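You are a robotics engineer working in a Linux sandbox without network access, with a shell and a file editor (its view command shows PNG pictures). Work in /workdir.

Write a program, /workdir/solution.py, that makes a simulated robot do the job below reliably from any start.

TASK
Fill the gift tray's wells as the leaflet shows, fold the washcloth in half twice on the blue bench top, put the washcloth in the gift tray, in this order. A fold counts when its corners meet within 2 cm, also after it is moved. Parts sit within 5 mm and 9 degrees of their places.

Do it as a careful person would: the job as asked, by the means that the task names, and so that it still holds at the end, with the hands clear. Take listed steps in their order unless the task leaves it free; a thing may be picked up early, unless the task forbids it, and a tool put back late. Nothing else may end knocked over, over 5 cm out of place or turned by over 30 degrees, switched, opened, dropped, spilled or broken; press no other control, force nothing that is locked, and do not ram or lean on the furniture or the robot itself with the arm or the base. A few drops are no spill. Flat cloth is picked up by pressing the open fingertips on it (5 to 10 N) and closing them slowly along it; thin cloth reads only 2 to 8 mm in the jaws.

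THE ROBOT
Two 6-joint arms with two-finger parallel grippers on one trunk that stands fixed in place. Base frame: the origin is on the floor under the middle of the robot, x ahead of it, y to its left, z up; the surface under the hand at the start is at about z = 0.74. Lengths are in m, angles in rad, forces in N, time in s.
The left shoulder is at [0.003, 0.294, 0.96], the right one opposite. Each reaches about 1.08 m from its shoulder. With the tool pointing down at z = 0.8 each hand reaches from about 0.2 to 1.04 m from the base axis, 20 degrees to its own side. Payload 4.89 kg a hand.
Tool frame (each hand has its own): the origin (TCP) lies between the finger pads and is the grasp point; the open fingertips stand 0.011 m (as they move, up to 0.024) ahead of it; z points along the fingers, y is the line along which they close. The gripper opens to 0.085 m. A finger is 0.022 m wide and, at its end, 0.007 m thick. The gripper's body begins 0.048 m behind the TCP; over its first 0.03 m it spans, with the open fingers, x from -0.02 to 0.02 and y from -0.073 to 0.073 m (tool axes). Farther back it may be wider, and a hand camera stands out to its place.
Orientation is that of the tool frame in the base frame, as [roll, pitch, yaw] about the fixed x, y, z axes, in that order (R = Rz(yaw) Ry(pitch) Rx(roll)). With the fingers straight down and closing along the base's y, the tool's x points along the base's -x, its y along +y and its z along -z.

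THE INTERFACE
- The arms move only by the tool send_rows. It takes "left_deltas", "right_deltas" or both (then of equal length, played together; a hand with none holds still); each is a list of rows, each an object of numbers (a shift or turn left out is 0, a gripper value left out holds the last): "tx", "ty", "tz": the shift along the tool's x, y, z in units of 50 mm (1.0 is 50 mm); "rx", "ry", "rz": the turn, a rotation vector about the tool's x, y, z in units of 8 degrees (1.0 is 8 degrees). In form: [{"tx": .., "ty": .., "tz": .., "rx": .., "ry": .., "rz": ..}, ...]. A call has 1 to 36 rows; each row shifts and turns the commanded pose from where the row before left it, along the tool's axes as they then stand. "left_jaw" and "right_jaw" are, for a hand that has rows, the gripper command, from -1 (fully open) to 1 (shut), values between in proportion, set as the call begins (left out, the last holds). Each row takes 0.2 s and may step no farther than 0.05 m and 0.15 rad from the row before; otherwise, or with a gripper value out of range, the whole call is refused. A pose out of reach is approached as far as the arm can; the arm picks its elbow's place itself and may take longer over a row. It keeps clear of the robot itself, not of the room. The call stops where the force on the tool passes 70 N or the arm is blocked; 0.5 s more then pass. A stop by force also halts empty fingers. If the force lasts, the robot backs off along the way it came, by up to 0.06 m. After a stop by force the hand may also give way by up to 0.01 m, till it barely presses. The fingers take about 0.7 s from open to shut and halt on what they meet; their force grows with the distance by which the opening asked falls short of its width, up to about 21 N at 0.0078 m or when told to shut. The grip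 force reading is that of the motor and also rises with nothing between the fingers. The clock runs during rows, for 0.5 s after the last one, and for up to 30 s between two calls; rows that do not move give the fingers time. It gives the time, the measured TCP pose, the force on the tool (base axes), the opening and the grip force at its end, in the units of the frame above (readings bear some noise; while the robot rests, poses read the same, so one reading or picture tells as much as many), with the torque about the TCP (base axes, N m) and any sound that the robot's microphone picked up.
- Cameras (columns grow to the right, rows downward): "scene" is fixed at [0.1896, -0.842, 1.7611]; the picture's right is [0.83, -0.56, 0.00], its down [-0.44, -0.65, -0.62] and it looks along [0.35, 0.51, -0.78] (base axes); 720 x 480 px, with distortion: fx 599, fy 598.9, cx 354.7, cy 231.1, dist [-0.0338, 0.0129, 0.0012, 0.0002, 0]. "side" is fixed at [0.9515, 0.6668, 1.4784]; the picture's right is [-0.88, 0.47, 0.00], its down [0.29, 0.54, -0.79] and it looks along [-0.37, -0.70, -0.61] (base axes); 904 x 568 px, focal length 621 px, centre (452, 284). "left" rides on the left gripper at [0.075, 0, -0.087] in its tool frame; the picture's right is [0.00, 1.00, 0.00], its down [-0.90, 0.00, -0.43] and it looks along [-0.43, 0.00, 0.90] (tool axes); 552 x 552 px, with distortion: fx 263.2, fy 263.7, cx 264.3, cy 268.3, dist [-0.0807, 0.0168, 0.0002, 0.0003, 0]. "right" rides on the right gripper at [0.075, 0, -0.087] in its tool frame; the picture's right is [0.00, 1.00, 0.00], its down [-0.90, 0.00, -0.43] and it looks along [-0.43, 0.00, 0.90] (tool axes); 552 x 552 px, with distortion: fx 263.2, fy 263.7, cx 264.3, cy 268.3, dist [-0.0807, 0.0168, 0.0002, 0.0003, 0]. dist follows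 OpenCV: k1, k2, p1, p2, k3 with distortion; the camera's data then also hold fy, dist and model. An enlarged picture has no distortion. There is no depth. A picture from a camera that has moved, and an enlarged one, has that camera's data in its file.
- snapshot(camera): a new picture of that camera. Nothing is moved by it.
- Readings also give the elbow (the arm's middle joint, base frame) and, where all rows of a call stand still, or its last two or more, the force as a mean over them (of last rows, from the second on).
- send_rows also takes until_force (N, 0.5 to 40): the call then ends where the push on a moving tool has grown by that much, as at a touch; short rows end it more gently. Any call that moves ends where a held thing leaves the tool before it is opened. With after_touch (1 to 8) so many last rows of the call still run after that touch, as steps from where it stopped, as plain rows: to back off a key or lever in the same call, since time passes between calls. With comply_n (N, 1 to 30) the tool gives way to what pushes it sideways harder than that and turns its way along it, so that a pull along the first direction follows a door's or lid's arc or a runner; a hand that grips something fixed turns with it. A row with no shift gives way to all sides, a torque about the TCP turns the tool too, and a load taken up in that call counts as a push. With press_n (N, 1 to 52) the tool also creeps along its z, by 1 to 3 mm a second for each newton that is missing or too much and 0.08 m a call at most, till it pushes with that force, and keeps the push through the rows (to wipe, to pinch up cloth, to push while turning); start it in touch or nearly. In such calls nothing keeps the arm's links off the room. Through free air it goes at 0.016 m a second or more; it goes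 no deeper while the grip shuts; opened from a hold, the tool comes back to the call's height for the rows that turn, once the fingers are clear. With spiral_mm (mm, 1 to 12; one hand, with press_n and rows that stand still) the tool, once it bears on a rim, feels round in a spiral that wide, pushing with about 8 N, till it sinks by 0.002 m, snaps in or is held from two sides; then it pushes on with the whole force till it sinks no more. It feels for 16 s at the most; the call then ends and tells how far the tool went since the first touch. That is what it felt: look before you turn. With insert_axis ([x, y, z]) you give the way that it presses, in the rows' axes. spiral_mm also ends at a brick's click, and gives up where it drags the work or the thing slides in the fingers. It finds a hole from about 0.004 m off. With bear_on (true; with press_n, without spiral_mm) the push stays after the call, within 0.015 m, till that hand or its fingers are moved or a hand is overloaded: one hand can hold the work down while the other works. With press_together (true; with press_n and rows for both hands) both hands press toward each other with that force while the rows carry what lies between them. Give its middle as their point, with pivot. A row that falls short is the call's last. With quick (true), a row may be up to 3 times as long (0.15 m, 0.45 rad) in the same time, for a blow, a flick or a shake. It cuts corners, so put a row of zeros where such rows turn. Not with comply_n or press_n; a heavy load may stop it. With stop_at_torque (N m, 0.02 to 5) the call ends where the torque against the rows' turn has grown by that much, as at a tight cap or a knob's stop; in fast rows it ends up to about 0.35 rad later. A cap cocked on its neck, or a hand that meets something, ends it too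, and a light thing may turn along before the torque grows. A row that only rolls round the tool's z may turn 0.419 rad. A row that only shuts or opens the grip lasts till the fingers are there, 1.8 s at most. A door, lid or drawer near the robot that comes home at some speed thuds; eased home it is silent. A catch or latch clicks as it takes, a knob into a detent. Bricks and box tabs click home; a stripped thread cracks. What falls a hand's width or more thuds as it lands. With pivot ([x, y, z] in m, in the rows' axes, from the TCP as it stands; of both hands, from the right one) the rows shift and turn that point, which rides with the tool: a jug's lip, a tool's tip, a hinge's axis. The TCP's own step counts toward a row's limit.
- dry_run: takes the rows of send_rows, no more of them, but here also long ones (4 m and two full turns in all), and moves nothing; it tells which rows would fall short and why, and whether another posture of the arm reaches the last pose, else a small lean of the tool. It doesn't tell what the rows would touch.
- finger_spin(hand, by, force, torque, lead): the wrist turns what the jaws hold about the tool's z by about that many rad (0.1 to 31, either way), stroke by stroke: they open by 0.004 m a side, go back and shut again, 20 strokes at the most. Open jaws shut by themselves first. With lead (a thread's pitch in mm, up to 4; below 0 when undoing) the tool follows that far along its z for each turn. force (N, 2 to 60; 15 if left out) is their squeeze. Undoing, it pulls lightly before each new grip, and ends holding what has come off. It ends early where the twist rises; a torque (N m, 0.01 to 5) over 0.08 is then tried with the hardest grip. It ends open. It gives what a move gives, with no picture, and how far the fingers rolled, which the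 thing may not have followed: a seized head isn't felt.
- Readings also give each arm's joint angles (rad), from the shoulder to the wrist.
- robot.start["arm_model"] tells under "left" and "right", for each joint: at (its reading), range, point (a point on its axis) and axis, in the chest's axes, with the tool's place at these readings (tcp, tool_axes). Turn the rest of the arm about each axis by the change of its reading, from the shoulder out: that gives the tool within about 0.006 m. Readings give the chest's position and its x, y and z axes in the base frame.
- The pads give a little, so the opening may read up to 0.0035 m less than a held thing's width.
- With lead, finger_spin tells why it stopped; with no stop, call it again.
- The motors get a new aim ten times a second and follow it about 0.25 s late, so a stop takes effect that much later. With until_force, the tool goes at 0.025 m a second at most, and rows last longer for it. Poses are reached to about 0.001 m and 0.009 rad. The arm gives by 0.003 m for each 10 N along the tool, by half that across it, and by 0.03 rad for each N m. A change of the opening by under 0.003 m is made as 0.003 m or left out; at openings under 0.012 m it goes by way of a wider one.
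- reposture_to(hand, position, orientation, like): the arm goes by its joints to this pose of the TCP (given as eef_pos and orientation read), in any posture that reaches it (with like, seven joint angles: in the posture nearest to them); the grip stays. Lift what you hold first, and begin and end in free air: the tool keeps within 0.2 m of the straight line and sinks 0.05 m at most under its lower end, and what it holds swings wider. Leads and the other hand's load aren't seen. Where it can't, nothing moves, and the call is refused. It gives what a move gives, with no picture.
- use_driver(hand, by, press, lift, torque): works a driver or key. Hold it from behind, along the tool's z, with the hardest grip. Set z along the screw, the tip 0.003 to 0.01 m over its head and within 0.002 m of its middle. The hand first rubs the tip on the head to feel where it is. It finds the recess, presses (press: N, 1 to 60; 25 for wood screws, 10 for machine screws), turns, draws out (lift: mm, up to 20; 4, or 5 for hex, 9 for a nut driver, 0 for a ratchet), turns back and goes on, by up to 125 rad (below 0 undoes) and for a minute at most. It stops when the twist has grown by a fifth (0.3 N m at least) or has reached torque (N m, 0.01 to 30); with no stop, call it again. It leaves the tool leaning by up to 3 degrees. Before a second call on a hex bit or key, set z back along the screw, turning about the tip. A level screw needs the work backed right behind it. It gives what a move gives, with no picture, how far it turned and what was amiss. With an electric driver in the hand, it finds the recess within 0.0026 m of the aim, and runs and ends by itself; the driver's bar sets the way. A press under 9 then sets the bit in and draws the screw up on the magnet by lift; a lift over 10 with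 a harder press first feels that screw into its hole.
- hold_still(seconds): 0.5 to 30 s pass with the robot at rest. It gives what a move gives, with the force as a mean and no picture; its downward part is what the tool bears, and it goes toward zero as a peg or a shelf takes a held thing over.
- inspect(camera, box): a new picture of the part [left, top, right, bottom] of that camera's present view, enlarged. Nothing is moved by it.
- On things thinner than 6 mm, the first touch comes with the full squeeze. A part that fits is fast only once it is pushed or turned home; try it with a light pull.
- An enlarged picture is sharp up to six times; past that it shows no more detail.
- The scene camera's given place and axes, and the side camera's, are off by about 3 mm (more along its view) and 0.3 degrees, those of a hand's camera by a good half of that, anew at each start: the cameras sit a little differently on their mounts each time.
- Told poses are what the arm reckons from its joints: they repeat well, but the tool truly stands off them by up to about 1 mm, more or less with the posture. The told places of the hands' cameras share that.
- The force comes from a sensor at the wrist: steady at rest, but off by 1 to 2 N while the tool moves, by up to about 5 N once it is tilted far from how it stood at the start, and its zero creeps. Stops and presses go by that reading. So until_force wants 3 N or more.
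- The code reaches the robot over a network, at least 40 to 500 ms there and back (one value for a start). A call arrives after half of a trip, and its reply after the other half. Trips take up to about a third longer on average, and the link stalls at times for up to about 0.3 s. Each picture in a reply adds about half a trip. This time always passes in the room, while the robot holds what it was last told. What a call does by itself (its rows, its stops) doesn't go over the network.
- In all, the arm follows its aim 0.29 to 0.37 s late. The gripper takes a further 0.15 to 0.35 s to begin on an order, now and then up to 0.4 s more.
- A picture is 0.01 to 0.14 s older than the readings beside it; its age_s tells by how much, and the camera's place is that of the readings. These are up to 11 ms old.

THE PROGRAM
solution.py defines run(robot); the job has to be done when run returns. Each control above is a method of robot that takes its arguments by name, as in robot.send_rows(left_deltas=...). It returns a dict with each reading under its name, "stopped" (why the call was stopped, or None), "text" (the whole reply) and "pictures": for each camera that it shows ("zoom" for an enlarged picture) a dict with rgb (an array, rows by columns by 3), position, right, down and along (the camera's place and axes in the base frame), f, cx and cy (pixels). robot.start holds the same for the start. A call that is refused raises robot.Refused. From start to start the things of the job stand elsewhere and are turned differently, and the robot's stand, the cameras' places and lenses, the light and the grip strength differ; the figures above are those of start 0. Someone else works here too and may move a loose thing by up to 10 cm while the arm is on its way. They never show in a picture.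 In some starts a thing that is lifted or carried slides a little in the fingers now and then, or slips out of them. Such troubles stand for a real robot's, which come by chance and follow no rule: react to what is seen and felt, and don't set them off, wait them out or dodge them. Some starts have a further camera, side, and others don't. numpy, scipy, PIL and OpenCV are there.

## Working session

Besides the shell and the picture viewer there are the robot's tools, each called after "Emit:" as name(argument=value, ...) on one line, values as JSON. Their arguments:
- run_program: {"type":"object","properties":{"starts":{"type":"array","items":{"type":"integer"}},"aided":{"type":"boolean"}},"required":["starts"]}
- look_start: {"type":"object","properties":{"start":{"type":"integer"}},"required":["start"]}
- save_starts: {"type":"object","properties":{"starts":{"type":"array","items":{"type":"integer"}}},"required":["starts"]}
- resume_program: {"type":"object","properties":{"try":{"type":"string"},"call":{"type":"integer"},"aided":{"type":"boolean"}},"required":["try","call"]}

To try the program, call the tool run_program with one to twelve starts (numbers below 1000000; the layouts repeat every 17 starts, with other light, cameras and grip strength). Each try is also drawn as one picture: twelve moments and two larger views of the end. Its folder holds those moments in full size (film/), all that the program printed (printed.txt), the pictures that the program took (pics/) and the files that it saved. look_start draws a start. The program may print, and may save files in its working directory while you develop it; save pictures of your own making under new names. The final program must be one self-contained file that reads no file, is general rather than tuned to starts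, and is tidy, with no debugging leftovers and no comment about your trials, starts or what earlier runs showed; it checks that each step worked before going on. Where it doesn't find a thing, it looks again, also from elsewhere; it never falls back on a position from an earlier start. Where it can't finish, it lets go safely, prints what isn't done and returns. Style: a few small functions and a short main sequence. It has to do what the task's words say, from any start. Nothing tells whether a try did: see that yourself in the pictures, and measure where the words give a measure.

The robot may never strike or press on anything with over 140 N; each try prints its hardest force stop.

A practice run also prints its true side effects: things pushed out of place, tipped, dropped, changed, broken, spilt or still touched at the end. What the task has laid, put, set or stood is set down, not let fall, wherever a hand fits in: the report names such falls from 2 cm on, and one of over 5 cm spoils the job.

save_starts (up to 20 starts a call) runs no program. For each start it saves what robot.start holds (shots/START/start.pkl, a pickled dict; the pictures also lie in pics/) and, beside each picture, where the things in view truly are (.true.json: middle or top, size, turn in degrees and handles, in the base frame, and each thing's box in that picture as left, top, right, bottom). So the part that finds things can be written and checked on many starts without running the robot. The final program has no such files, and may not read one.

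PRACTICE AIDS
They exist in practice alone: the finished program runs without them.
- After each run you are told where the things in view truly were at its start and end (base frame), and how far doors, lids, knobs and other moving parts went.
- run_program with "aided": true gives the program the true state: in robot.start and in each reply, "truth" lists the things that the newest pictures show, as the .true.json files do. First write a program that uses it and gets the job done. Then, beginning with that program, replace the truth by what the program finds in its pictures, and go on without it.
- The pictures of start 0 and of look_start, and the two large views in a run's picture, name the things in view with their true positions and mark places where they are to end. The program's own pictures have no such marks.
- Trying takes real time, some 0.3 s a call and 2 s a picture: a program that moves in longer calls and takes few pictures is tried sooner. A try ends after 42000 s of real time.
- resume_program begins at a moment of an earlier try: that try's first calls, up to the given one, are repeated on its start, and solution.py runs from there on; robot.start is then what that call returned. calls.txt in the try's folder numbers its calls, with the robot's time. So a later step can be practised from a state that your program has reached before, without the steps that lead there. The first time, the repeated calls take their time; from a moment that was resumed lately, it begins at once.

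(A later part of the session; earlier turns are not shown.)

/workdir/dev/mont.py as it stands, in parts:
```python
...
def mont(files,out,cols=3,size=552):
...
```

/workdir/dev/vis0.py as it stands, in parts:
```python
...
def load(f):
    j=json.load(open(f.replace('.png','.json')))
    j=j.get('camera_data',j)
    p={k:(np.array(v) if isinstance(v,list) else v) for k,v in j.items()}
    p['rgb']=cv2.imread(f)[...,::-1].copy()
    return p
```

```bash
cd /workdir; ls runs/013_start*/ | head -50; cat dev/d1.py; cat dev/e10.py; cat dev/folds.py; cat dev/cl.py
```

```text
runs/013_start0/:
calls.txt
data.pkl
film.png
log.txt
printed.txt
solution.py

runs/013_start1/:
calls.txt
data.pkl
film.png
log.txt
printed.txt
solution.py

runs/013_start10/:
calls.txt
data.pkl
film.png
log.txt
printed.txt
solution.py

runs/013_start11/:
calls.txt
data.pkl
film.png
log.txt
printed.txt
solution.py

runs/013_start12/:
calls.txt
data.pkl
film.png
log.txt
printed.txt
solution.py

runs/013_start14/:
calls.txt
data.pkl
film.png
log.txt
printed.txt
solution.py

runs/013_start16/:
calls.txt
import os,sys,pickle
class View:
    def __init__(s,p,m): s.p=p
def run(robot):
    sys.stdout=open('log.txt','w',buffering=1)
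    rig=Rig(robot); D=[]; T={}
    def keep(rep):
        for t in rep.get('truth',[]): T[t['name']+('_top' if 'top' in t else '')]=t
    keep(robot.start)
    def snap(tag,h,box=None):
        rep=robot.inspect(camera=h,box=box) if box else robot.snapshot(camera=h); keep(rep)
        p=dict(rep['pictures']['zoom' if box else h]); D.append((tag,h,p,dict(T),rig.pose(h))); pickle.dump(D,open('data.pkl','wb'))
    def st(tag):
        r=rig.reading
        print(tag,r['t'],r['stopped'],*[f"{np.round(rig.pose(h),3).tolist()} q {np.round(r[h+'_joint angles'],2).tolist()} hd {arm_plane(h,rig.pose(h))[0]:.2f} sp {spare_reach(h,rig.pose(h)):.3f}" for h in SIDE],sep='\n   ')
    S={'left':pose((.6,.27),1.2,0,(.2,0)),'right':pose((.6,-.38),1.2,0,(.2,0))}
    rig.move({h:[S[h]] for h in S}); st('survey'); snap('survey','left'); snap('survey','right')
    rig.go('right',pose((.72,-.12),1.1,0,(.6,0))); snap('leaflet','right',[116,0,416,300])
    rig.go('right',S['right'])
    names=[k for k in T if 'mini' in k or 'jar' in k]
    for i,k in enumerate(names):
        xy=np.array(T[k]['centre'][:2]); y=outward('left',xy)
        if i in(0,3) and spare_reach('left',pose(xy,.88,0))>0.04:
            y=wrap(np.radians(T[k]['yaw'])+np.pi/2)
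        at=leaned_to_reach('left',pose(xy-0.03*toward(y),.88,y))
        rig.go('left',at); snap(k,'left')
        if i in(0,3): snap(k+' zoom','left',[189,220,339,370]); st(k)
    rig.go('left',raised(rig.pose('left'),.95),S['left'])
    t=T['gift tray']; a=np.radians(t['yaw']); c=np.array(t['centre'][:2])+turned([0,.09],a)
    for y in(-np.pi/2,0,np.pi/2):
        y+=outward('right',c)
        rig.go('right',leaned_to_reach('right',pose(c+0.03*toward(y),.91,y))); snap('tray','right')
    st('tray')
    C=np.array(T['washcloth']['own_corners'])[:,:2]; c=C.mean(0)
    rig.go('right',leaned_to_reach('right',pose(c+[.06,0],1.05,0))); snap('cloth','right')
def rel(b,tag,o,a,floor):
    b.note(b.r.dry_run(left_deltas=[{'tx':0.0}])); C=cloth(b)[o]; p,R=b.pose('right'); t=p+0.022*R[:,2]; n=np.cross(UP,a)
    D=C[:,None]-C[None]
    print(tag,'tip %.0f'%((t[2]-floor)*1e3),' '.join('(%.0f %.0f %.0f)'%((q-t)@a*1e3,(q-t)@n*1e3,(q[2]-t[2])*1e3) for q in C),'S %.0f'%(np.linalg.norm(D[...,:2],axis=2).max()*1e3),b.thing('washcloth')['top_z'])
def carry(b,c,u,v,o,yaw,G,side,fl,lat=0,force=10,lean=-.5,need=0.014,H=0.048,tilt=0,back=0.0):
    h='right'; e=fl+G/2
    tray=[t for t in b.truth if t['name']=='gift tray' and 'top' in t][0]
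    a={'near':-u,'open':-v,'oc':unit(-u-v)}[side]
    n={'open':-u,'near':-v,'oc':0*u}[side]
    diag=side=='oc'; half=0.099 if diag else 0.07
    ya=np.arctan2(a[1],a[0]); ty=(ya+0.01)%np.pi-np.pi/2-0.01
    R=down(ty); R0=Rot.from_rotvec(np.cross(UP,a)*tilt).as_matrix()@R
    for k in range(3):
        m=cloth(b)[o].mean(0)+0.07*u+0.07*v
        P=m+a*(half-e)+lat*n
        pinch(b,{h:P+a*0.03*tilt},{h:R0},G,force,zs=0.783,steps=[g for g in (0.065,0.05,0.035) if g<G-0.005]+[0.0])
        if b.last[h+'_finger_gap']>=need or k==2: break
        rel(b,'miss',o,a,0.74)
        b.jaw({h:G*.6},n=2,press_n=7); b.jaw({h:G},n=2,press_n=7); b.go(h,(at(P,0.81),R)); rel(b,'undone',o,a,0.74); force+=4
    rel(b,'pinched',o,a,0.74)
    tyaw=np.radians(tray['yaw'])+(np.pi/4 if diag else 0)
    per=np.pi/2 if diag else np.pi
    dy=(tyaw-ya+per/2)%per-per/2
    Z=Rot.from_euler('z',dy); a2=Z.apply(a); u2,v2=Z.apply(u),Z.apply(v)
    Lb=2*half-e-(G-0.016)/2; z=0.78
    Q=down(ty+dy); T=np.array(tray['top'])+a2*(half-e+0.008)+Z.apply(lat*n)
    b.go(h,(at(P-a*0.2*Lb,z+0.6*Lb),R),(at(P-a*0.6*Lb,z+Lb),R),(at(P-a*0.7*Lb,z+Lb+0.06),R),step=0.025)
    def pose(s,zz,l):
        QQ=Rot.from_rotvec(np.cross(UP,a2)*l).as_matrix()@Q
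        return at(T-a2*s,0.745+zz)-0.023*QQ[:,2],QQ
    b.go(h,pose(1.1*Lb,Lb+0.08,lean*.5),step=0.035); rel(b,'hang',o,a2,0.745)
    b.go(h,pose(1.1*Lb,Lb+0.02,lean*.5),pose(0.6*Lb,0.55*Lb+0.02,lean),pose(0.2*Lb,H+0.005,lean),pose(-back,H,lean),step=0.015); rel(b,'over',o,a2,0.745); b.snap(h)
    b.go(h,pose(0,0.03,lean*.8),pose(0,0.02,0),step=0.008)
    b.jaw({h:0.0},n=4,press_n=7); rel(b,'down',o,a2,0.745)
    for g in (0.03,0.045,G): b.jaw({h:g},n=2,press_n=7)
    b.go(h,(at(T,0.84),Q),(at(tray['top'],0.88),Q),step=0.03); local(b,'END',c,u2,v2,o); b.snap(h)
V=[ dict(G=.06,side='oc',fl=.03),
    dict(G=.07,side='oc',fl=.03),
    dict(G=.08,side='oc',fl=.03),
    dict(G=.07,side='oc',fl=.022,force=14),
    dict(G=.07,side='oc',fl=.038,back=.01),
    dict(G=.07,side='oc',fl=.022,tilt=.12),
    dict(G=.07,side='open',fl=.012,lat=.035),
    dict(G=.07,side='open',fl=.02,lat=.035,back=.01),
    dict(G=.07,side='open',fl=.012,lat=.02,force=14),
    dict(G=.07,side='near',fl=.012,lat=.035),
    dict(G=.06,side='near',fl=.015,lat=.035,back=.01),
    dict(G=.06,side='open',fl=.003,lat=.035,tilt=.15),
]
def run(robot):
    k=(int(os.getcwd().split('start')[-1])//17)%len(V)
    sys.stdout=open('log.txt','w',buffering=1)
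    b=Bot(robot); t0=time.time(); print(V[k])
    a=fold1(b,land=.023,skew=.008)
    fold2(b,*a,d=.028,land=.035,mid=.05)
    carry(b,*a,**V[k])
import os, sys
def pinch(b,P,R,G,force=7,zs=0.772,steps=(0.02,0.0)):
    b.go2({h:[(at(P[h],0.86),R[h]),(at(P[h],zs),R[h])] for h in P},jaws={h:G for h in P})
    b.jaw({h:G for h in P},n=5,press_n=force)
    for g in steps:
        b.jaw({h:g for h in P},n=2,press_n=force)
    print('gap',*[round(b.last[h+'_finger_gap']*1e3,1) for h in P],end=' ')
def local(b,tag,c,u,v,o,quiet=0):
    b.note(b.r.dry_run(left_deltas=[{'tx':0.0}]))
    C=cloth(b)[o]; t=b.thing('washcloth')
    if quiet: return
    D=C[:,None]-C[None]; r=C[0]
    print(tag,' '.join('(%.0f %.0f %.0f)'%((p-r)@u*1e3,(p-r)@v*1e3,(p[2]-r[2])*1e3) for p in C[1:]),'S %.0f'%(np.linalg.norm(D[...,:2],axis=2).max()*1e3),'top',t['top_z'],t['lies_open'])
def fold1(b,G=.03,d=.014,ins=.03,land=.025,skew=0.01,lean=0.6,zend=0.02):
    C=cloth(b); o,u,v,yaw=frame(C); nr,fr,fl,nl=C[o]; c=C.mean(0)
    R={'left':down(yaw-np.pi/2),'right':down(yaw+np.pi/2)}
    P={'left':fl-d*u-ins*v,'right':fr-d*u+ins*v}
    pinch(b,P,R,G,steps=(G*0.55,0.0))
    nr,fr,fl,nl=cloth(b)[o]
    S={h:b.pose(h)[0]-0.024*UP for h in P}
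    T={'left':nl-(ins+skew)*v+land*u,'right':nr+(ins-skew)*v+land*u}
    def pose(h,s,z,l):
        Q=Rot.from_rotvec(-v*l).as_matrix()@R[h]
        tip=S[h]+(T[h]-S[h])*[1,1,0]*s+UP*z
        return tip-0.024*Q[:,2],Q
    way=[(0.05,0.03,0),(0.25,0.07,0.15*lean),(0.53,0.085,0.5*lean),(0.8,0.06,0.85*lean),(1,zend,lean)]
    b.go2({h:[pose(h,*w) for w in way] for h in P},step=0.02)
    b.jaw({h:G for h in P})
    b.go2({h:[pose(h,1.25,0.045,lean),pose(h,1.25,0.15,0.3)] for h in P},step=0.03); local(b,'FOLD1',c,u,v,o)
    b.go2({'left':[([0.55,0.45,1.0],down(-1.57))],'right':[([0.68,0.0,0.92],down(0))]})
    return c,u,v,o,yaw
def fold2(b,c,u,v,o,yaw,G=0.05,d=0.025,mid=0.055,force=10,land=0.031,top=0.065):
    h='right'
    nr,fr,fl,nl=cloth(b)[o]
    R=down(yaw)
    P=nl+mid*u-d*v
    pinch(b,{h:P},{h:R},G,force,zs=0.776,steps=(G*0.6,0.0))
    local(b,'',c,u,v,o,1)
    S=b.pose(h)[0]-0.024*UP
    nr,fr,fl,nl=cloth(b)[o]
    T=nr+mid*u+land*v
    def pose(s,z,lean):
        Q=Rot.from_rotvec(u*lean).as_matrix()@R
        tip=S+(T-S)*[1,1,0]*s+UP*z
        return tip-0.024*Q[:,2],Q
    b.go(h,*[pose(*w) for w in [(0.05,0.03,0),(0.25,top*.8,0.1),(0.5,top,0.3),(0.78,top*.75,0.5)]],step=0.02); local(b,'',c,u,v,o,1)
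    T=cloth(b)[o][0]+mid*u+land*v
    b.go(h,pose(1,0.025,0.6),step=0.015)
    b.jaw({h:G})
    b.go(h,pose(1.3,0.06,0.6),pose(1.3,0.15,0.3),step=0.03); local(b,'FOLD2',c,u,v,o)
def spread(b,tag):
    b.note(b.r.dry_run(left_deltas=[{'tx':0.0}])); C=cloth(b); 
    D=C[:,None]-C[None]
    print(tag,'flat %.0f 3d %.0f'%(np.linalg.norm(D[...,:2],axis=2).max()*1e3,np.linalg.norm(D,axis=2).max()*1e3),b.thing('washcloth')['top_z'],b.thing('washcloth')['centre'])
def cloth(b): return np.array(b.thing('washcloth')['own_corners'])
def pc(b,tag):
    b.note(b.r.hold_still(seconds=0.5))
    t=b.thing('washcloth'); print(tag,t['own_corners'],t['top_z'],t['lies_open'])
def view(b,P,half=90,cam='side'):
    return zoom_at(b,cam,b.r.start['pictures'][cam],P,half)
def unit(v): v=np.asarray(v,float); return v/np.linalg.norm(v)
def frame(C):
    """near-right, far-right, far-left, near-left order + axes"""
    c=C.mean(0); a=np.arctan2(C[:,1]-c[1],C[:,0]-c[0]); o=np.argsort(a)
    nr,fr,fl,nl=C[o]
    u=unit((fr+fl-nr-nl)*[1,1,0]); v=np.cross(UP,u)
    return o,u,v,np.arctan2(u[1],u[0])
def local(b,tag,c,u,v,o):
    b.note(b.r.hold_still(seconds=0.5))
    C=cloth(b)[o]; t=b.thing('washcloth')
    print(tag,' '.join('(%4.0f %4.0f %3.0f)'%((p-c)@u*1e3,(p-c)@v*1e3,(p[2]-.74)*1e3) for p in C),'top',t['top_z'],t['lies_open'])
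def at(p,z): return np.array([p[0],p[1],z])
def pinch(b,P,R,G,force=7,zs=0.772,steps=(0.02,0.0)):
    b.go2({h:[(at(P[h],0.86),R[h]),(at(P[h],zs),R[h])] for h in P},jaws={h:G for h in P})
    b.jaw({h:G for h in P},n=7,press_n=force); b.show('press',P)
    for g in steps:
        b.jaw({h:g for h in P},n=4,press_n=force)
    b.show('close',P)
def fold1(b):
    C=cloth(b); o,u,v,yaw=frame(C); nr,fr,fl,nl=C[o]; c=C.mean(0)
    R={'left':down(yaw-np.pi/2),'right':down(yaw+np.pi/2)}; G=0.03; d=0.022
    P={'left':fl-d*u-0.02*v,'right':fr-d*u+0.02*v}
    pinch(b,P,R,G,steps=(0.0,))
    local(b,'pinched',c,u,v,o)
    S={h:b.pose(h)[0]-0.024*UP for h in P}
    def pose(h,s,z,lean):
        Q=Rot.from_rotvec(-v*lean).as_matrix()@R[h]
        tip=S[h]-u*s+UP*z
        return tip-0.024*Q[:,2],Q
    way=[(0.01,0.03,0),(0.05,0.07,0.1),(0.11,0.085,0.3),(0.165,0.06,0.5),(0.205,0.02,0.6)]
    b.go2({h:[pose(h,*w) for w in way] for h in P},step=0.015); b.show('end'); local(b,'end',c,u,v,o)
    b.jaw({h:0.03 for h in P}); local(b,'open',c,u,v,o)
    b.go2({h:[pose(h,0.25,0.05,0.6),pose(h,0.25,0.15,0.3)] for h in P},step=0.025); local(b,'away',c,u,v,o)
    b.go2({'left':[([0.55,0.45,1.0],down(-1.57))],'right':[([0.6,-0.1,0.95],down(0))]})
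    return c,u,v,o,yaw
def fold2(b,c,u,v,o,yaw,G=0.04,d=0.03,force=10,steps=(0.02,0.0)):
    h='right'
    nr,fr,fl,nl=cloth(b)[o]
    R=down(yaw)
    P=(nl+fl)/2+0.066*u-d*v
    pinch(b,{h:P},{h:R},G,force,zs=0.778,steps=steps)
    b.snap(h); local(b,'pinched2',c,u,v,o)
    S=b.pose(h)[0]-0.024*UP
    def pose(s,z,lean):
        Q=Rot.from_rotvec(u*lean).as_matrix()@R
        tip=S-v*s+UP*z
        return tip-0.024*Q[:,2],Q
    E=0.278-2*d-G-0.005
    b.go(h,*[pose(*w) for w in [(0.01,0.03,0),(0.04,0.065,0.1),(E/2,0.08,0.3)]],step=0.015); b.show('mid',[h]); local(b,'mid',c,u,v,o); b.snap(h)
    b.go(h,*[pose(*w) for w in [(E-0.04,0.06,0.5),(E,0.025,0.6)]],step=0.015); b.show('end',[h]); local(b,'end',c,u,v,o); b.snap(h)
    b.jaw({h:G}); local(b,'open',c,u,v,o)
    b.go(h,pose(E+0.05,0.06,0.6),pose(E+0.05,0.15,0.3),step=0.025); local(b,'away',c,u,v,o)
    b.go(h,(at(c+0.0*u-0.07*v,0.88),R)); b.snap(h)
```

```bash
cd /workdir; ls runs/013_start*/data.pkl -la; ls shots | head -30; ls shots/0 shots/0/pics start0/pics; cat dev/lay.py dev/mont.py dev/vis0.py dev/batch.sh; python3 -c "
import pickle
D=pickle.load(open('runs/013_start0/data.pkl','rb'))
for d in D: print(d[0],d[1],d[2]['rgb'].shape,d[4].round(3))
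for k,v in D[-1][3].items(): print(k,v)
print({k:v for k,v in D[0][2].items() if k!='rgb'})
"
```

```text
-rw-r--r-- 1 agent agent 13745636 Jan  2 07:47 runs/013_start0/data.pkl
-rw-r--r-- 1 agent agent 13745645 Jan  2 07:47 runs/013_start1/data.pkl
-rw-r--r-- 1 agent agent 13746172 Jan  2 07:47 runs/013_start10/data.pkl
-rw-r--r-- 1 agent agent 13745595 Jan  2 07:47 runs/013_start11/data.pkl
-rw-r--r-- 1 agent agent 13745243 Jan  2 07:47 runs/013_start12/data.pkl
-rw-r--r-- 1 agent agent 13745069 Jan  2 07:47 runs/013_start14/data.pkl
-rw-r--r-- 1 agent agent 13745501 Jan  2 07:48 runs/013_start16/data.pkl
-rw-r--r-- 1 agent agent 13745377 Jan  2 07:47 runs/013_start2/data.pkl
-rw-r--r-- 1 agent agent 13744965 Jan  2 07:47 runs/013_start3/data.pkl
-rw-r--r-- 1 agent agent 13745233 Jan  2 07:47 runs/013_start6/data.pkl
-rw-r--r-- 1 agent agent 13745099 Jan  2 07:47 runs/013_start7/data.pkl
-rw-r--r-- 1 agent agent 13745243 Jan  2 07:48 runs/013_start8/data.pkl
0
1
10
11
12
13
14
15
16
2
3
4
5
6
7
8
9
shots/0:
pics
start.pkl

shots/0/pics:
000_left.json
000_left.png
000_left.true.json
000_right.json
000_right.png
000_right.true.json
000_scene.json
000_scene.png
000_scene.true.json
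000_side.json
000_side.png
000_side.true.json

start0/pics:
000_left.json
000_left.png
000_right.json
000_right.png
000_scene.json
000_scene.png
000_side.json
000_side.png
import json,glob,pickle,numpy as np,cv2
def things(s):
    T={}
    for f in sorted(glob.glob(f'/workdir/shots/{s}/pics/*.true.json')):
        for t in json.load(open(f))['things']:
            k=t['name']+('_top' if 'top' in t and t['name']=='gift tray' else '')
            T.setdefault(k,t)
    return T
if __name__=='__main__':
  ims=[]
  for s in range(17):
    T=things(s); st=pickle.load(open(f'/workdir/shots/{s}/start.pkl','rb'))
    print(s,np.round(st['left_eef_pos'],2),np.round(st['left_orientation'],1),np.round(st['right_eef_pos'],2),np.round(st['right_orientation'],1),len(T),T['gift tray']['yaw'] if 'gift tray' in T else None)
    im=np.full((330,540,3),255,np.uint8)
    P=lambda p:(int(270-p[1]*300),int(330-(p[0]-0.25)*300))
    def rect(c,sz,yaw,col):
        a=np.radians(yaw);R=np.array([[np.cos(a),-np.sin(a)],[np.sin(a),np.cos(a)]])
        pts=[P(np.array(c[:2])+R@(np.array(k)*sz[:2]/2)) for k in[(1,1),(1,-1),(-1,-1),(-1,1)]]
        cv2.polylines(im,[np.array(pts)],1,col,1)
    for k,t in T.items():
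        if k=='washcloth': cv2.polylines(im,[np.array([P(p) for p in t['own_corners']])],1,(0,128,255),2)
        elif 'jar' in k or 'mini' in k: cv2.circle(im,P(t['centre']),5,(255,0,0) if 'mini' in k else (0,0,255),-1)
        else: rect(t.get('centre',t.get('top')),np.array(t['size']),t['yaw'],(0,0,0))
    for y in(.42,-.42): cv2.circle(im,P((.06,y)),int(.9*300),(0,180,0),1)
    for h in('left','right'): cv2.drawMarker(im,P(st[h+'_eef_pos']),(255,0,255),0,8)
    cv2.putText(im,str(s),(5,20),0,.7,(0,0,0),2); ims.append(im)
  ims+= [im*0+255]*3
  cv2.imwrite('/workdir/dev/m.png',np.vstack([np.hstack(ims[i:i+4]) for i in range(0,20,4)]))
import sys, cv2, numpy as np
def mont(files,out,cols=3,size=552):
    ims=[]
    for f in files:
        im=cv2.imread(f) if isinstance(f,str) else f
        k=size/max(im.shape[:2]); im=cv2.resize(im,None,fx=k,fy=k,interpolation=cv2.INTER_AREA if k<1 else cv2.INTER_CUBIC)
        if isinstance(f,str): cv2.putText(im,'/'.join(f.split('/')[-3::2])[-28:],(4,14),0,0.45,(0,255,255),1)
        ims.append(im)
    H=max(i.shape[0] for i in ims); W=max(i.shape[1] for i in ims)
    ims=[cv2.copyMakeBorder(i,0,H-i.shape[0],0,W-i.shape[1],0) for i in ims]
    cols=min(cols,len(ims))
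    while len(ims)%cols: ims.append(ims[0]*0)
    cv2.imwrite(out,np.vstack([np.hstack(ims[i:i+cols]) for i in range(0,len(ims),cols)]))
if __name__=='__main__':
    mont(sys.argv[4:],sys.argv[1],int(sys.argv[2]),int(sys.argv[3]))
import json, cv2, numpy as np, glob, pickle
def load(f):
    j=json.load(open(f.replace('.png','.json')))
    j=j.get('camera_data',j)
    p={k:(np.array(v) if isinstance(v,list) else v) for k,v in j.items()}
    p['rgb']=cv2.imread(f)[...,::-1].copy()
    return p
#!/bin/bash
# usage: batch.sh RUN cols size
cd /workdir; L=$(ls -d runs/$1_start* | sort -t t -k3 -n)
for d in $L; do echo == $d; cat $d/log.txt; done
python3 dev/mont.py dev/m.png ${2:-6} ${3:-260} $(for d in $L; do ls $d/pics/*.png | grep -v /000_; done)
survey left (552, 552, 3) [ 6.00e-01  2.70e-01  1.20e+00  2.00e-03  1.99e-01 -1.00e-03]
survey right (552, 552, 3) [ 0.6   -0.38   1.2   -0.002  0.201 -0.006]
leaflet right (552, 552, 3) [ 0.719 -0.119  1.101  0.002  0.598  0.003]
shampoo miniature left (552, 552, 3) [ 0.612  0.373  0.88  -0.786 -0.001  0.002]
shampoo miniature zoom left (552, 552, 3) [ 0.612  0.373  0.88  -0.786 -0.001  0.002]
cologne miniature left (552, 552, 3) [ 0.743  0.086  0.88  -0.454  0.006  0.001]
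lotion miniature left (552, 552, 3) [ 0.473  0.101  0.881 -0.66  -0.003  0.004]
bath salt jar left (552, 552, 3) [ 6.640e-01  9.400e-02  8.800e-01 -2.111e+00  1.000e-03 -6.000e-03]
bath salt jar zoom left (552, 552, 3) [ 6.640e-01  9.400e-02  8.800e-01 -2.111e+00  1.000e-03 -6.000e-03]
face cream jar left (552, 552, 3) [ 0.693  0.247  0.88  -0.267 -0.005  0.001]
body scrub jar left (552, 552, 3) [ 0.647  0.146  0.879 -0.435  0.011  0.003]
tray right (552, 552, 3) [ 6.310e-01 -5.200e-01  9.100e-01 -1.694e+00  1.000e-03  2.000e-03]
tray right (552, 552, 3) [ 0.665 -0.494  0.91  -0.119 -0.001 -0.003]
tray right (552, 552, 3) [ 0.639 -0.46   0.91   1.446  0.002 -0.   ]
cloth right (552, 552, 3) [ 0.704 -0.131  1.051 -0.002 -0.003  0.004]
gift tray {'name': 'gift tray', 'centre': [0.673, -0.572, 0.756], 'size': [0.19, 0.32, 0.032], 'yaw': 25.0, 'tilt': 0, 'foot_top_z': [0.74, 0.772]}
shampoo miniature {'name': 'shampoo miniature', 'centre': [0.632, 0.351, 0.784], 'size': [0.032, 0.032, 0.088], 'yaw': -135.0, 'tilt': 0, 'foot_top_z': [0.74, 0.828]}
cologne miniature {'name': 'cologne miniature', 'centre': [0.771, 0.072, 0.756], 'size': [0.032, 0.032, 0.088], 'yaw': -7.0, 'tilt': 90, 'foot_top_z': [0.737, 0.775]}
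lotion miniature {'name': 'lotion miniature', 'centre': [0.497, 0.083, 0.784], 'size': [0.032, 0.032, 0.088], 'yaw': -68.0, 'tilt': 0, 'foot_top_z': [0.74, 0.828]}
bath salt jar {'name': 'bath salt jar', 'centre': [0.648, 0.069, 0.766], 'size': [0.038, 0.038, 0.052], 'yaw': 149.0, 'tilt': 0, 'foot_top_z': [0.74, 0.792]}
face cream jar {'name': 'face cream jar', 'centre': [0.722, 0.238, 0.766], 'size': [0.038, 0.038, 0.052], 'yaw': -10.0, 'tilt': 0, 'foot_top_z': [0.74, 0.792]}
body scrub jar {'name': 'body scrub jar', 'centre': [0.675, 0.134, 0.766], 'size': [0.038, 0.038, 0.052], 'yaw': 168.0, 'tilt': 0, 'foot_top_z': [0.74, 0.792]}
washcloth {'name': 'washcloth', 'centre': [0.643, -0.131, 0.743], 'corners': [[0.495, -0.004, 0.743], [0.516, -0.278, 0.743], [0.793, -0.258, 0.743], [0.772, 0.018, 0.744]], 'top_z': 0.748, 'own_corners': [[0.495, -0.004, 0.743], [0.516, -0.278, 0.743], [0.793, -0.258, 0.743], [0.772, 0.018, 0.744]], 'lies_open': 1.0}
blue bench top_top {'name': 'blue bench top', 'top': [0.73, -0.15, 0.74], 'size': [1.38, 0.68], 'yaw': 90.0}
gift tray_top {'name': 'gift tray', 'top': [0.699, -0.628, 0.745], 'size': [0.18, 0.185], 'yaw': 25.0}
leaflet {'name': 'leaflet', 'centre': [0.938, -0.033, 0.873], 'size': [0.42, 0.193, 0.265], 'yaw': -92.0, 'tilt': 0, 'foot_top_z': [0.74, 1.005]}
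{'position': array([0.5106, 0.2692, 1.2702]), 'right': array([-0.0038,  1.    , -0.0018]), 'down': array([0.8012, 0.004 , 0.5983]), 'along': array([ 0.5983,  0.0009, -0.8012]), 'f': 263.2, 'cx': 264.3, 'cy': 268.3, 'fy': 263.7, 'dist': array([-0.0807,  0.0168,  0.0002,  0.0003,  0.    ]), 'model': 'radial', 'age_s': 0.044}
```

View /workdir/start0/pics/000_scene.png

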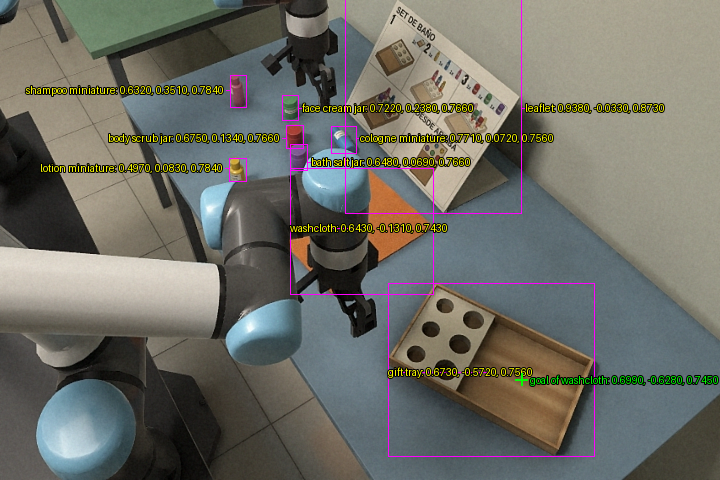

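```bash
cd /workdir; python3 dev/lay.py; cp dev/m.png dev/layouts.png; python3 - <<'E'
import pickle,sys
sys.path.insert(0,'dev')
from mont import mont
D=pickle.load(open('runs/013_start0/data.pkl','rb'))
mont([d[2]['rgb'][...,::-1].copy() for d in D],'dev/m.png',5,380)
E
```

```text
0 [0.66 0.   1.  ] [-3.1  0.   3.1] [ 0.44 -0.44  0.98] [-3.1  0.  -3.1] 11 25.0
1 [0.55 0.11 1.04] [ 3.1 -0.   3.1] [ 0.64 -0.42  1.02] [3.1 0.  3.1] 10 -100.0
2 [0.69 0.25 1.03] [ 3.1  0.  -3.1] [ 0.58 -0.28  1.05] [3.1 0.  3.1] 10 66.0
3 [0.58 0.27 1.04] [-3.1  0.  -3.1] [ 0.66 -0.27  1.06] [ 3.1  0.  -3.1] 10 42.0
4 [0.56 0.24 1.08] [ 3.1  0.  -3.1] [ 0.65 -0.32  1.09] [ 3.1  0.  -3.1] 10 -83.0
5 [0.71 0.34 1.  ] [ 3.1  0.  -3.1] [ 0.57 -0.22  1.08] [3.1 0.  3.1] 10 160.0
6 [0.41 0.58 1.07] [3.1 0.  3.1] [ 0.52 -0.34  1.05] [ 3.1  0.  -3.1] 10 30.0
7 [0.58 0.25 1.02] [3.1 0.  3.1] [ 0.57 -0.23  1.  ] [-3.1  0.   3.1] 10 77.0
8 [0.55 0.13 1.09] [ 3.1  0.  -3.1] [ 0.55 -0.39  1.02] [-3.1  0.  -3.1] 10 -43.0
9 [0.72 0.3  1.01] [-3.1  0.   3.1] [ 0.65 -0.32  1.03] [-3.1  0.  -3.1] 10 157.0
10 [0.64 0.32 1.03] [ 3.1  0.  -3.1] [ 0.53 -0.2   1.08] [ 3.1  0.  -3.1] 11 -8.0
11 [0.53 0.32 1.03] [ 3.1  0.  -3.1] [ 0.56 -0.26  1.05] [-3.1  0.   3.1] 10 -53.0
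12 [0.55 0.12 1.07] [ 3.1  0.  -3.1] [ 0.53 -0.35  1.03] [ 3.1 -0.   3.1] 10 136.0
13 [0.59 0.07 1.01] [ 3.1  0.  -3.1] [ 0.49 -0.39  1.  ] [-3.1  0.  -3.1] 10 -168.0
14 [0.7  0.31 1.03] [-3.1  0.  -3.1] [ 0.59 -0.34  1.03] [ 3.1 -0.   3.1] 10 143.0
15 [0.54 0.15 1.02] [-3.1  0.   3.1] [ 0.69 -0.39  1.  ] [-3.1  0.  -3.1] 10 172.0
16 [0.62 0.3  1.05] [ 3.1 -0.  -3.1] [ 0.51 -0.24  1.09] [-3.1  0.  -3.1] 10 -49.0
```

View /workdir/dev/m.png

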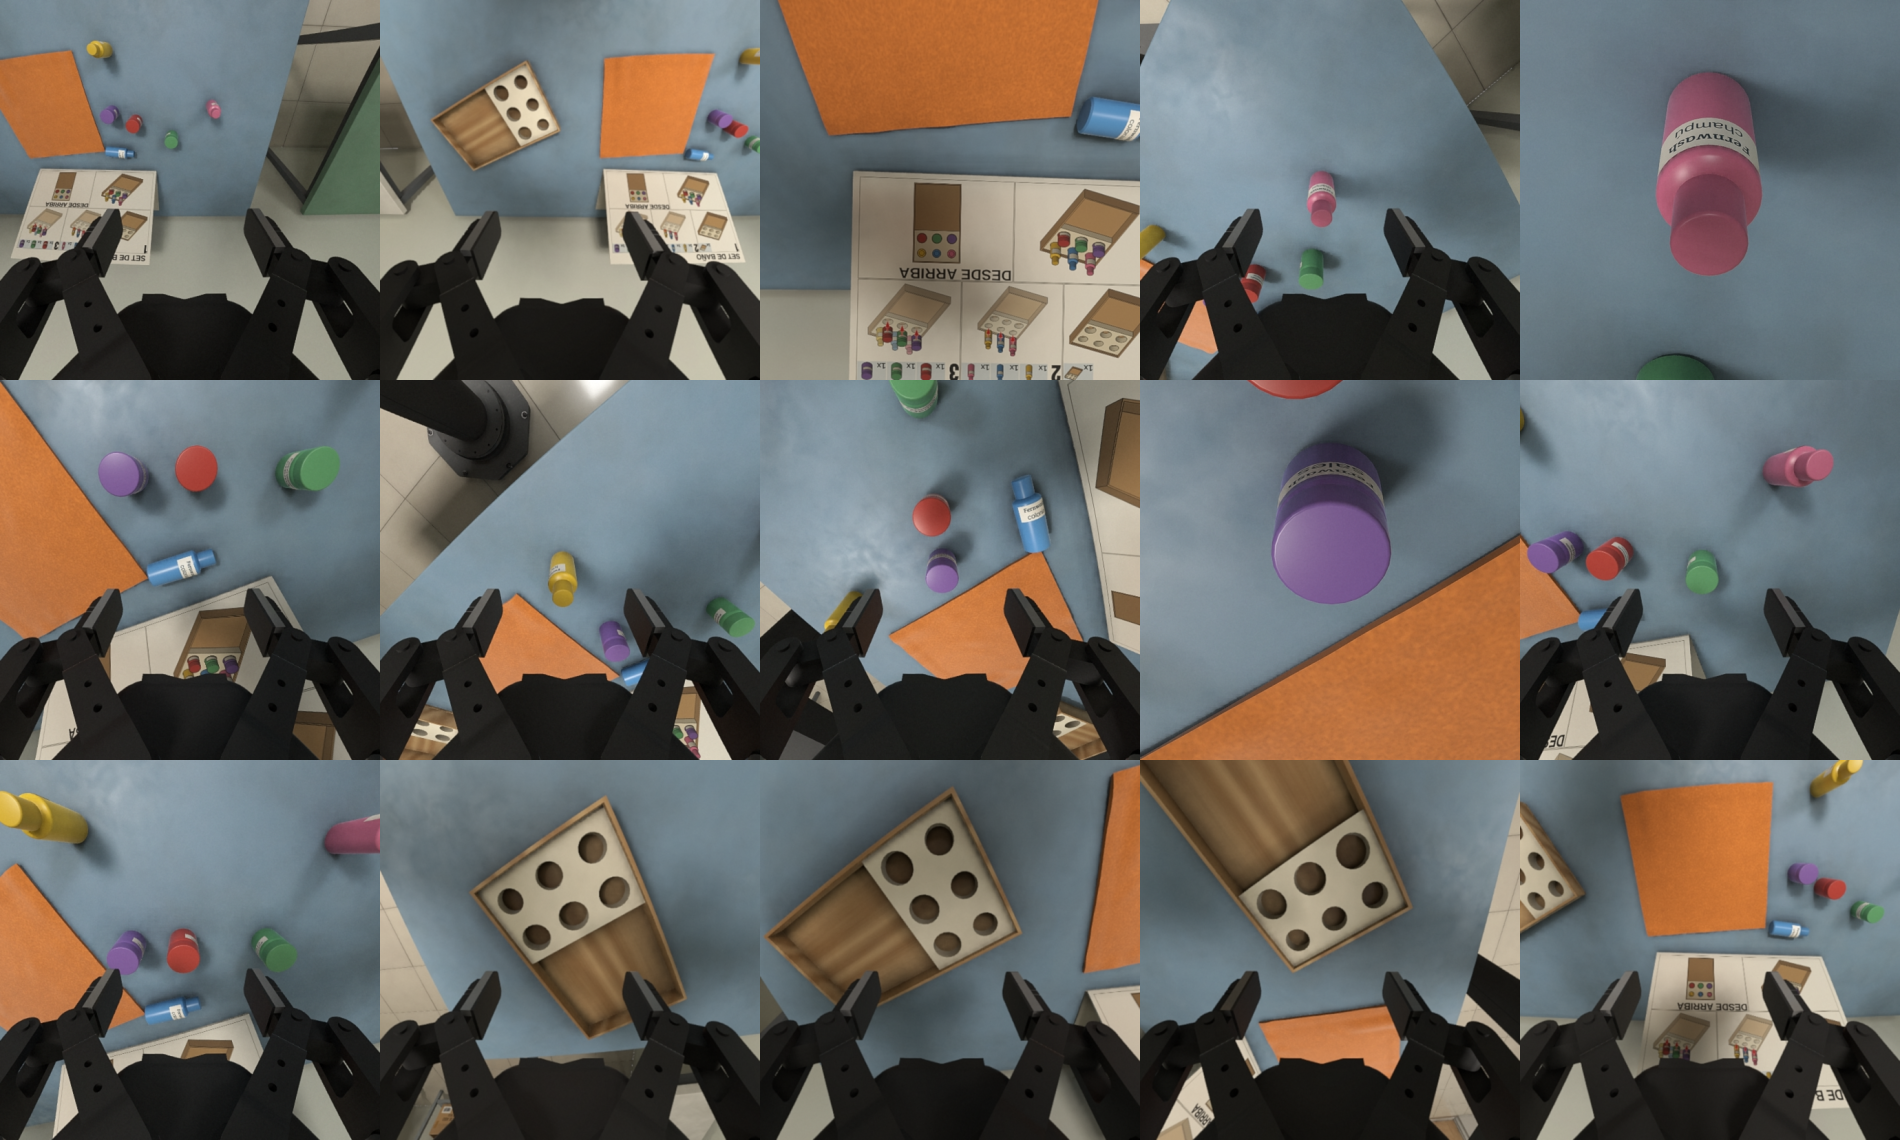

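View /workdir/dev/layouts.png

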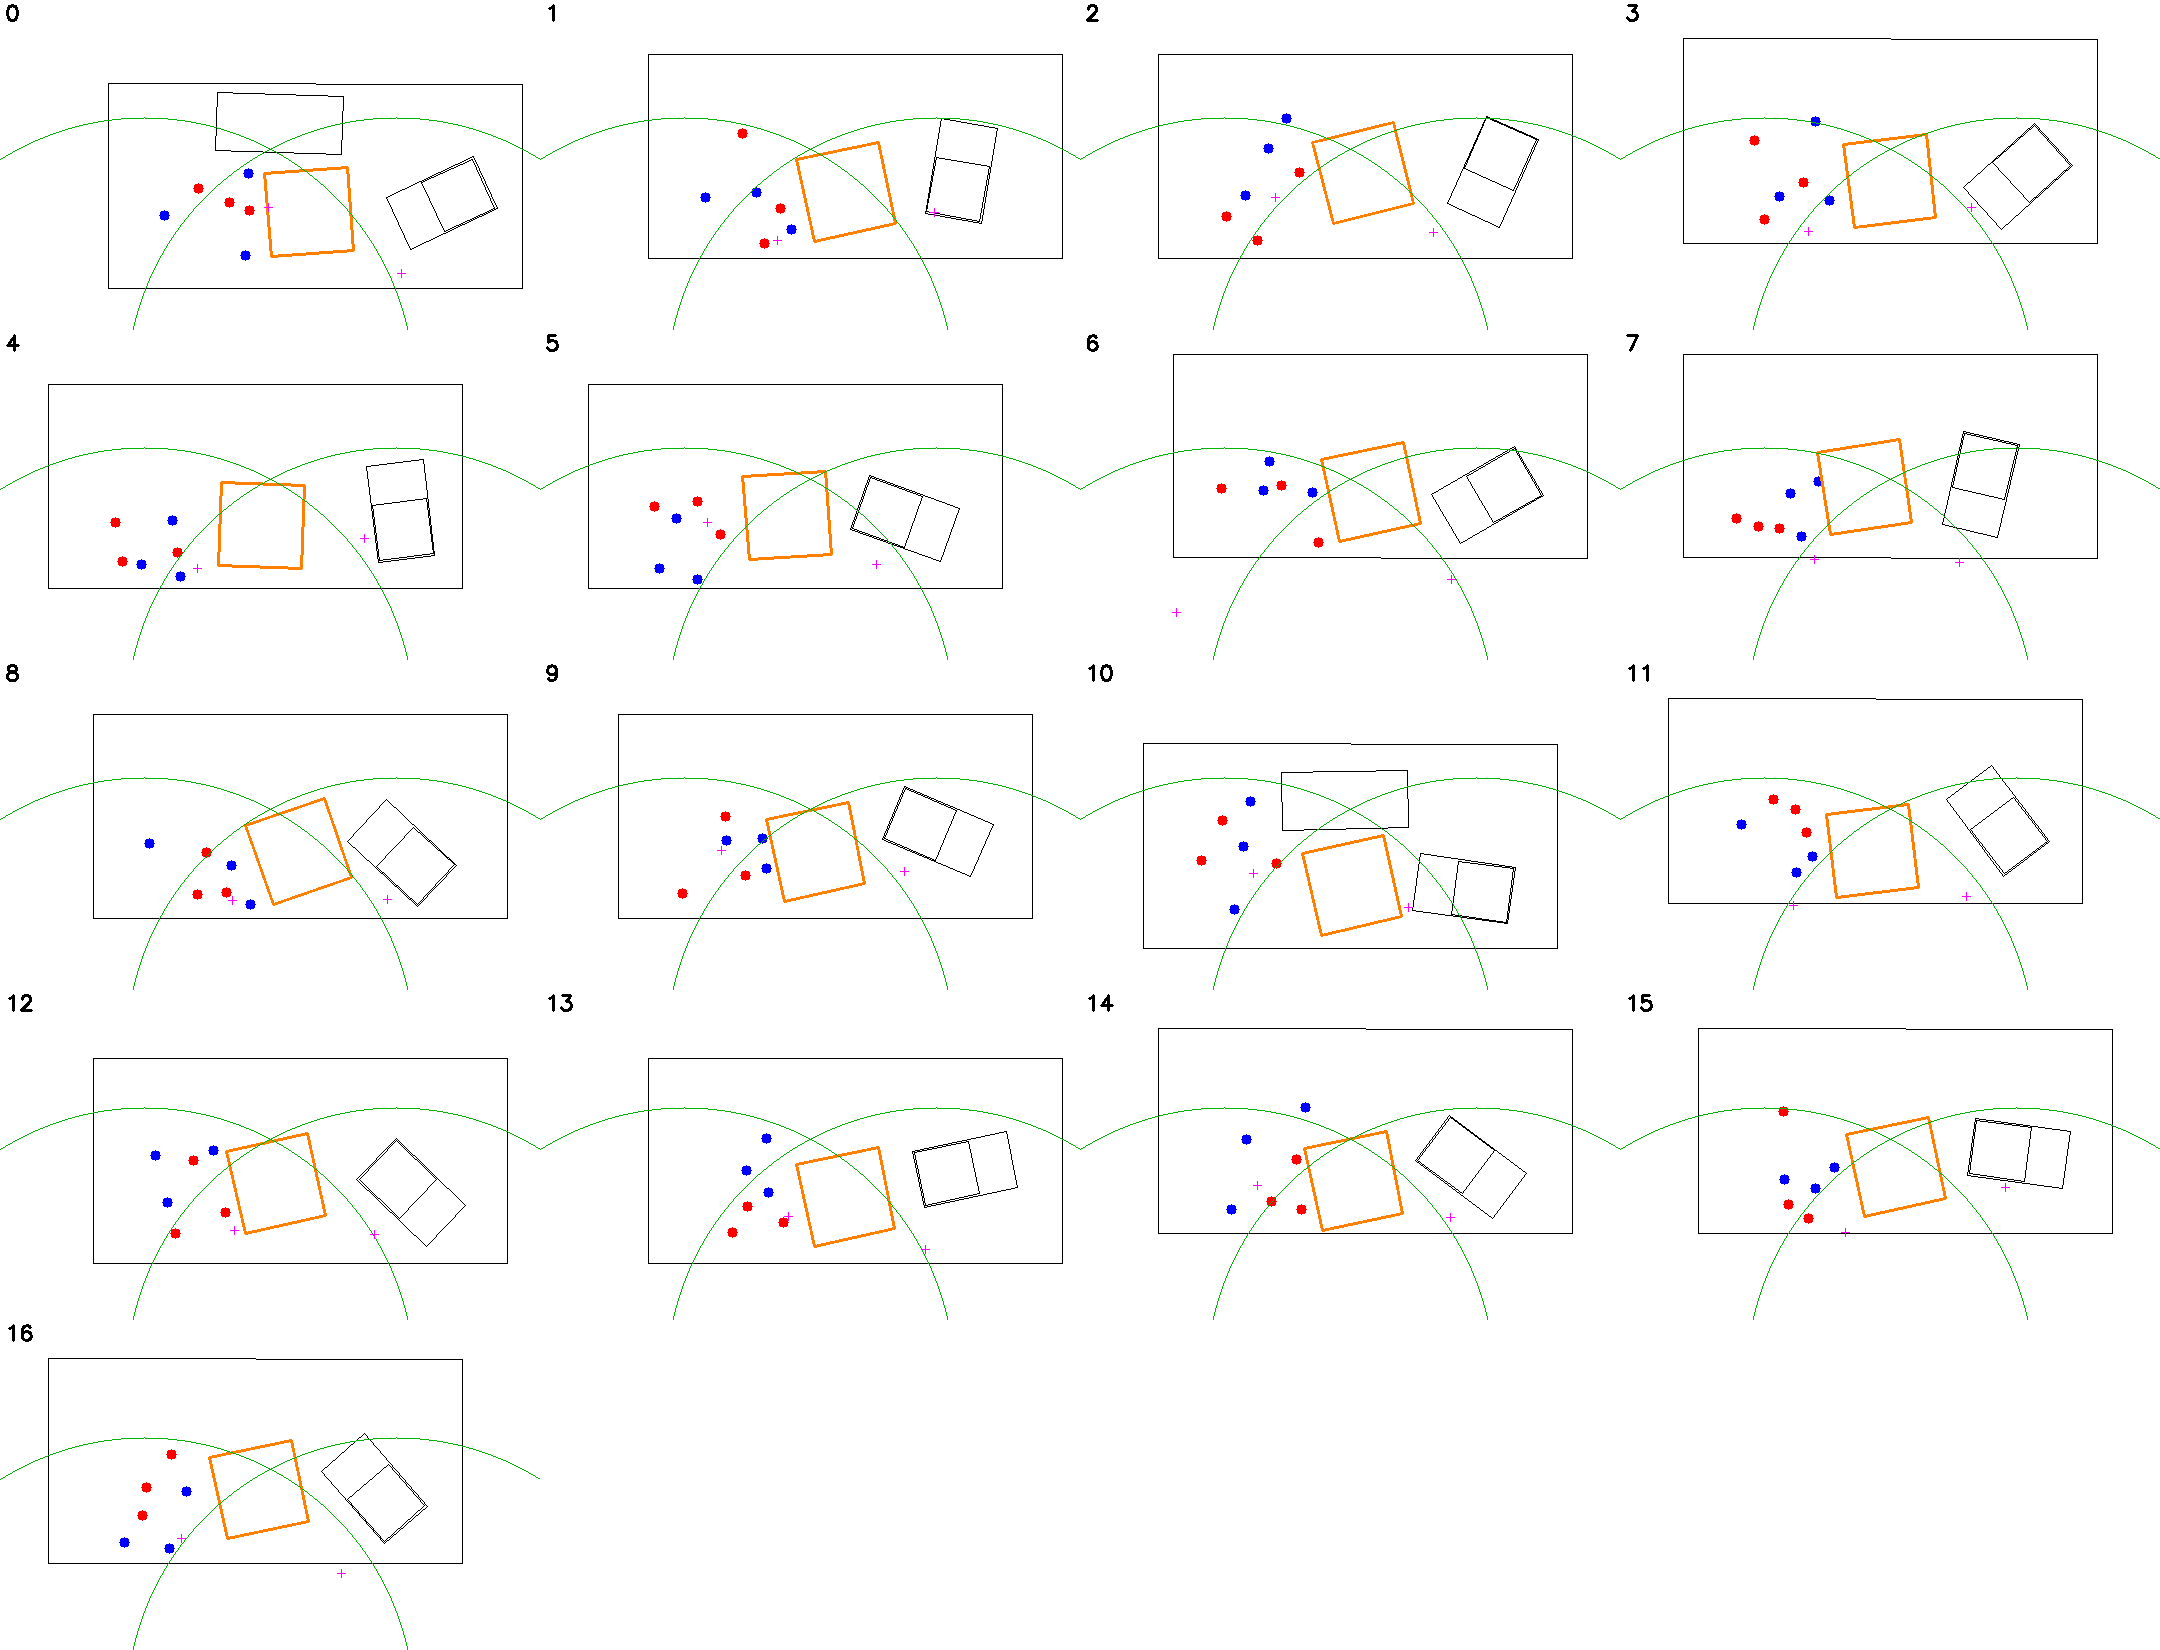

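```bash
cd /workdir; cat > dev/data.py <<'E'
import pickle,numpy as np,glob,cv2,sys
sys.path.insert(0,'/workdir/dev')
STARTS=[0,1,2,3,6,7,8,10,11,12,14,16]
def data(s): return pickle.load(open(f'/workdir/runs/013_start{s}/data.pkl','rb'))
NAME={'pink':'shampoo miniature','blue':'cologne miniature','yellow':'lotion miniature','purple':'bath salt jar','green':'face cream jar','red':'body scrub jar'}
def prog(*parts):
    g={}
    exec(compile(''.join(open(f).read()+'\n\n' for f in sorted(glob.glob('/workdir/src/*.py'))),'sol','exec'),g)
    return g
E
python3 - <<'E'
import sys; sys.path.insert(0,'dev')
from data import *
for s in STARTS:
    out=[]
    for tag,h,p,T,at in data(s):
        L=np.log(cv2.GaussianBlur(p['rgb'].astype(np.float32),(0,0),.8)+4)
        c=np.dstack([L[...,0]-L[...,1],L[...,2]-L[...,1]])
        m=(c[...,1]-c[...,0]>.08)&(c[...,1]-c[...,0]<.5)&(c[...,1]>-0.02)&(L[...,1]>np.log(50))
        out.append('%s%d,%d/%d'%(h[0],*(np.median(c[m],0)*100),np.median(p['rgb'][m][:,1])))
    print(s,' '.join(out))
E
python3 - <<'E'
import sys; sys.path.insert(0,'/workdir/dev')
from data import *
from mont import mont
ims=[]
for s in [1,2,6,10,12,16]:
  for tag,h,p,T,at in data(s):
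    if 'zoom' in tag:
        t=T[tag[:-5]]; jar='jar' in tag; r=.019 if jar else .016
        a=np.radians(t['yaw']-90+np.arange(-120,120,.5)); z=np.arange(.075,-.005,-.0003)
        A,Z=np.meshgrid(a,z)
        P=np.dstack([t['centre'][0]+r*np.cos(A),t['centre'][1]+r*np.sin(A),.74+Z])-p['position']
        u=P@p['right']/(P@p['along'])*p['f']+p['cx']; v=P@p['down']/(P@p['along'])*p['f']+p['cy']
        ims.append(p['rgb'][...,::-1].copy())
mont(ims,'/workdir/dev/m.png',6,300)
E
```

```text
0 l-13,6/129 r-13,5/135 r-13,5/101 l-14,6/136 l-14,7/118 l-14,6/122 l-14,7/146 l-12,6/141 l-11,7/126 l-14,6/124 l-13,6/132 r-13,5/121 r-13,5/105 r-12,4/114 r-12,5/124
1 l-19,7/125 r-20,8/131 r-21,8/119 l-18,7/114 l-16,7/123 l-19,7/117 l-19,8/114 l-19,7/121 l-19,9/98 l-19,7/114 l-19,7/105 r-21,8/134 r-21,8/133 r-21,8/129 r-21,8/117
2 l-20,10/132 r-16,8/121 r-17,8/106 l-20,9/128 l-20,10/120 l-20,9/144 l-20,10/143 l-20,9/144 l-18,9/144 l-20,9/143 l-20,10/147 r-16,7/119 r-16,7/119 r-16,7/114 r-16,8/110
3 l-12,10/165 r-12,7/149 r-13,7/116 l-11,9/155 l-12,9/142 l-11,10/156 l-11,10/161 l-11,10/169 l-10,10/145 l-11,10/148 l-11,9/151 r-12,7/130 r-11,7/138 r-11,7/151 r-12,7/139
6 l-19,9/124 r-18,7/122 r-18,7/116 l-17,8/123 l-17,9/124 l-18,9/122 l-18,9/115 l-18,9/112 l-18,10/108 l-18,9/119 l-19,10/118 r-17,7/129 r-16,6/125 r-17,6/128 r-18,7/114
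7 l-13,9/129 r-12,7/154 r-13,8/132 l-13,9/107 l-13,9/112 l-12,9/123 l-13,9/131 l-13,9/121 l-12,10/114 l-13,9/128 l-13,9/119 r-12,7/139 r-11,7/145 r-10,7/135 r-13,8/121
8 l-18,7/129 r-15,6/128 r-15,6/104 l-17,6/137 l-15,6/125 l-18,7/128 l-17,7/126 l-17,7/115 l-17,7/117 l-17,7/141 l-18,7/126 r-15,6/113 r-15,6/115 r-15,5/99 r-15,6/122
10 l-15,9/127 r-17,11/114 r-18,12/109 l-14,9/101 l-15,10/94 l-15,9/116 l-15,9/118 l-15,9/110 l-15,11/95 l-15,9/127 l-15,9/118 r-17,11/112 r-17,11/115 r-17,11/96 r-17,11/126
11 l-20,10/154 r-21,12/146 r-22,12/145 l-19,10/161 l-20,11/130 l-19,10/154 l-19,10/152 l-19,10/145 l-19,10/146 l-19,10/146 l-20,10/156 r-22,12/140 r-22,12/139 r-22,12/130 r-21,12/155
12 l-17,7/133 r-15,5/135 r-15,5/119 l-17,7/112 l-17,7/111 l-17,7/127 l-17,7/134 l-17,7/136 l-18,9/126 l-18,7/132 l-17,7/118 r-15,5/113 r-15,5/116 r-15,5/114 r-14,5/125
14 l-13,4/161 r-16,6/160 r-16,6/130 l-13,3/140 l-10,3/144 l-13,3/132 l-13,3/148 l-13,3/130 l-11,3/155 l-13,4/158 l-13,4/136 r-16,5/135 r-16,5/135 r-16,5/138 r-16,5/152
16 l-13,7/185 r-12,7/146 r-12,7/141 l-12,6/161 l-11,6/174 l-13,7/173 l-13,6/167 l-12,6/158 l-10,6/169 l-12,6/166 l-12,6/177 r-13,7/135 r-13,7/126 r-13,7/125 r-12,7/124
```

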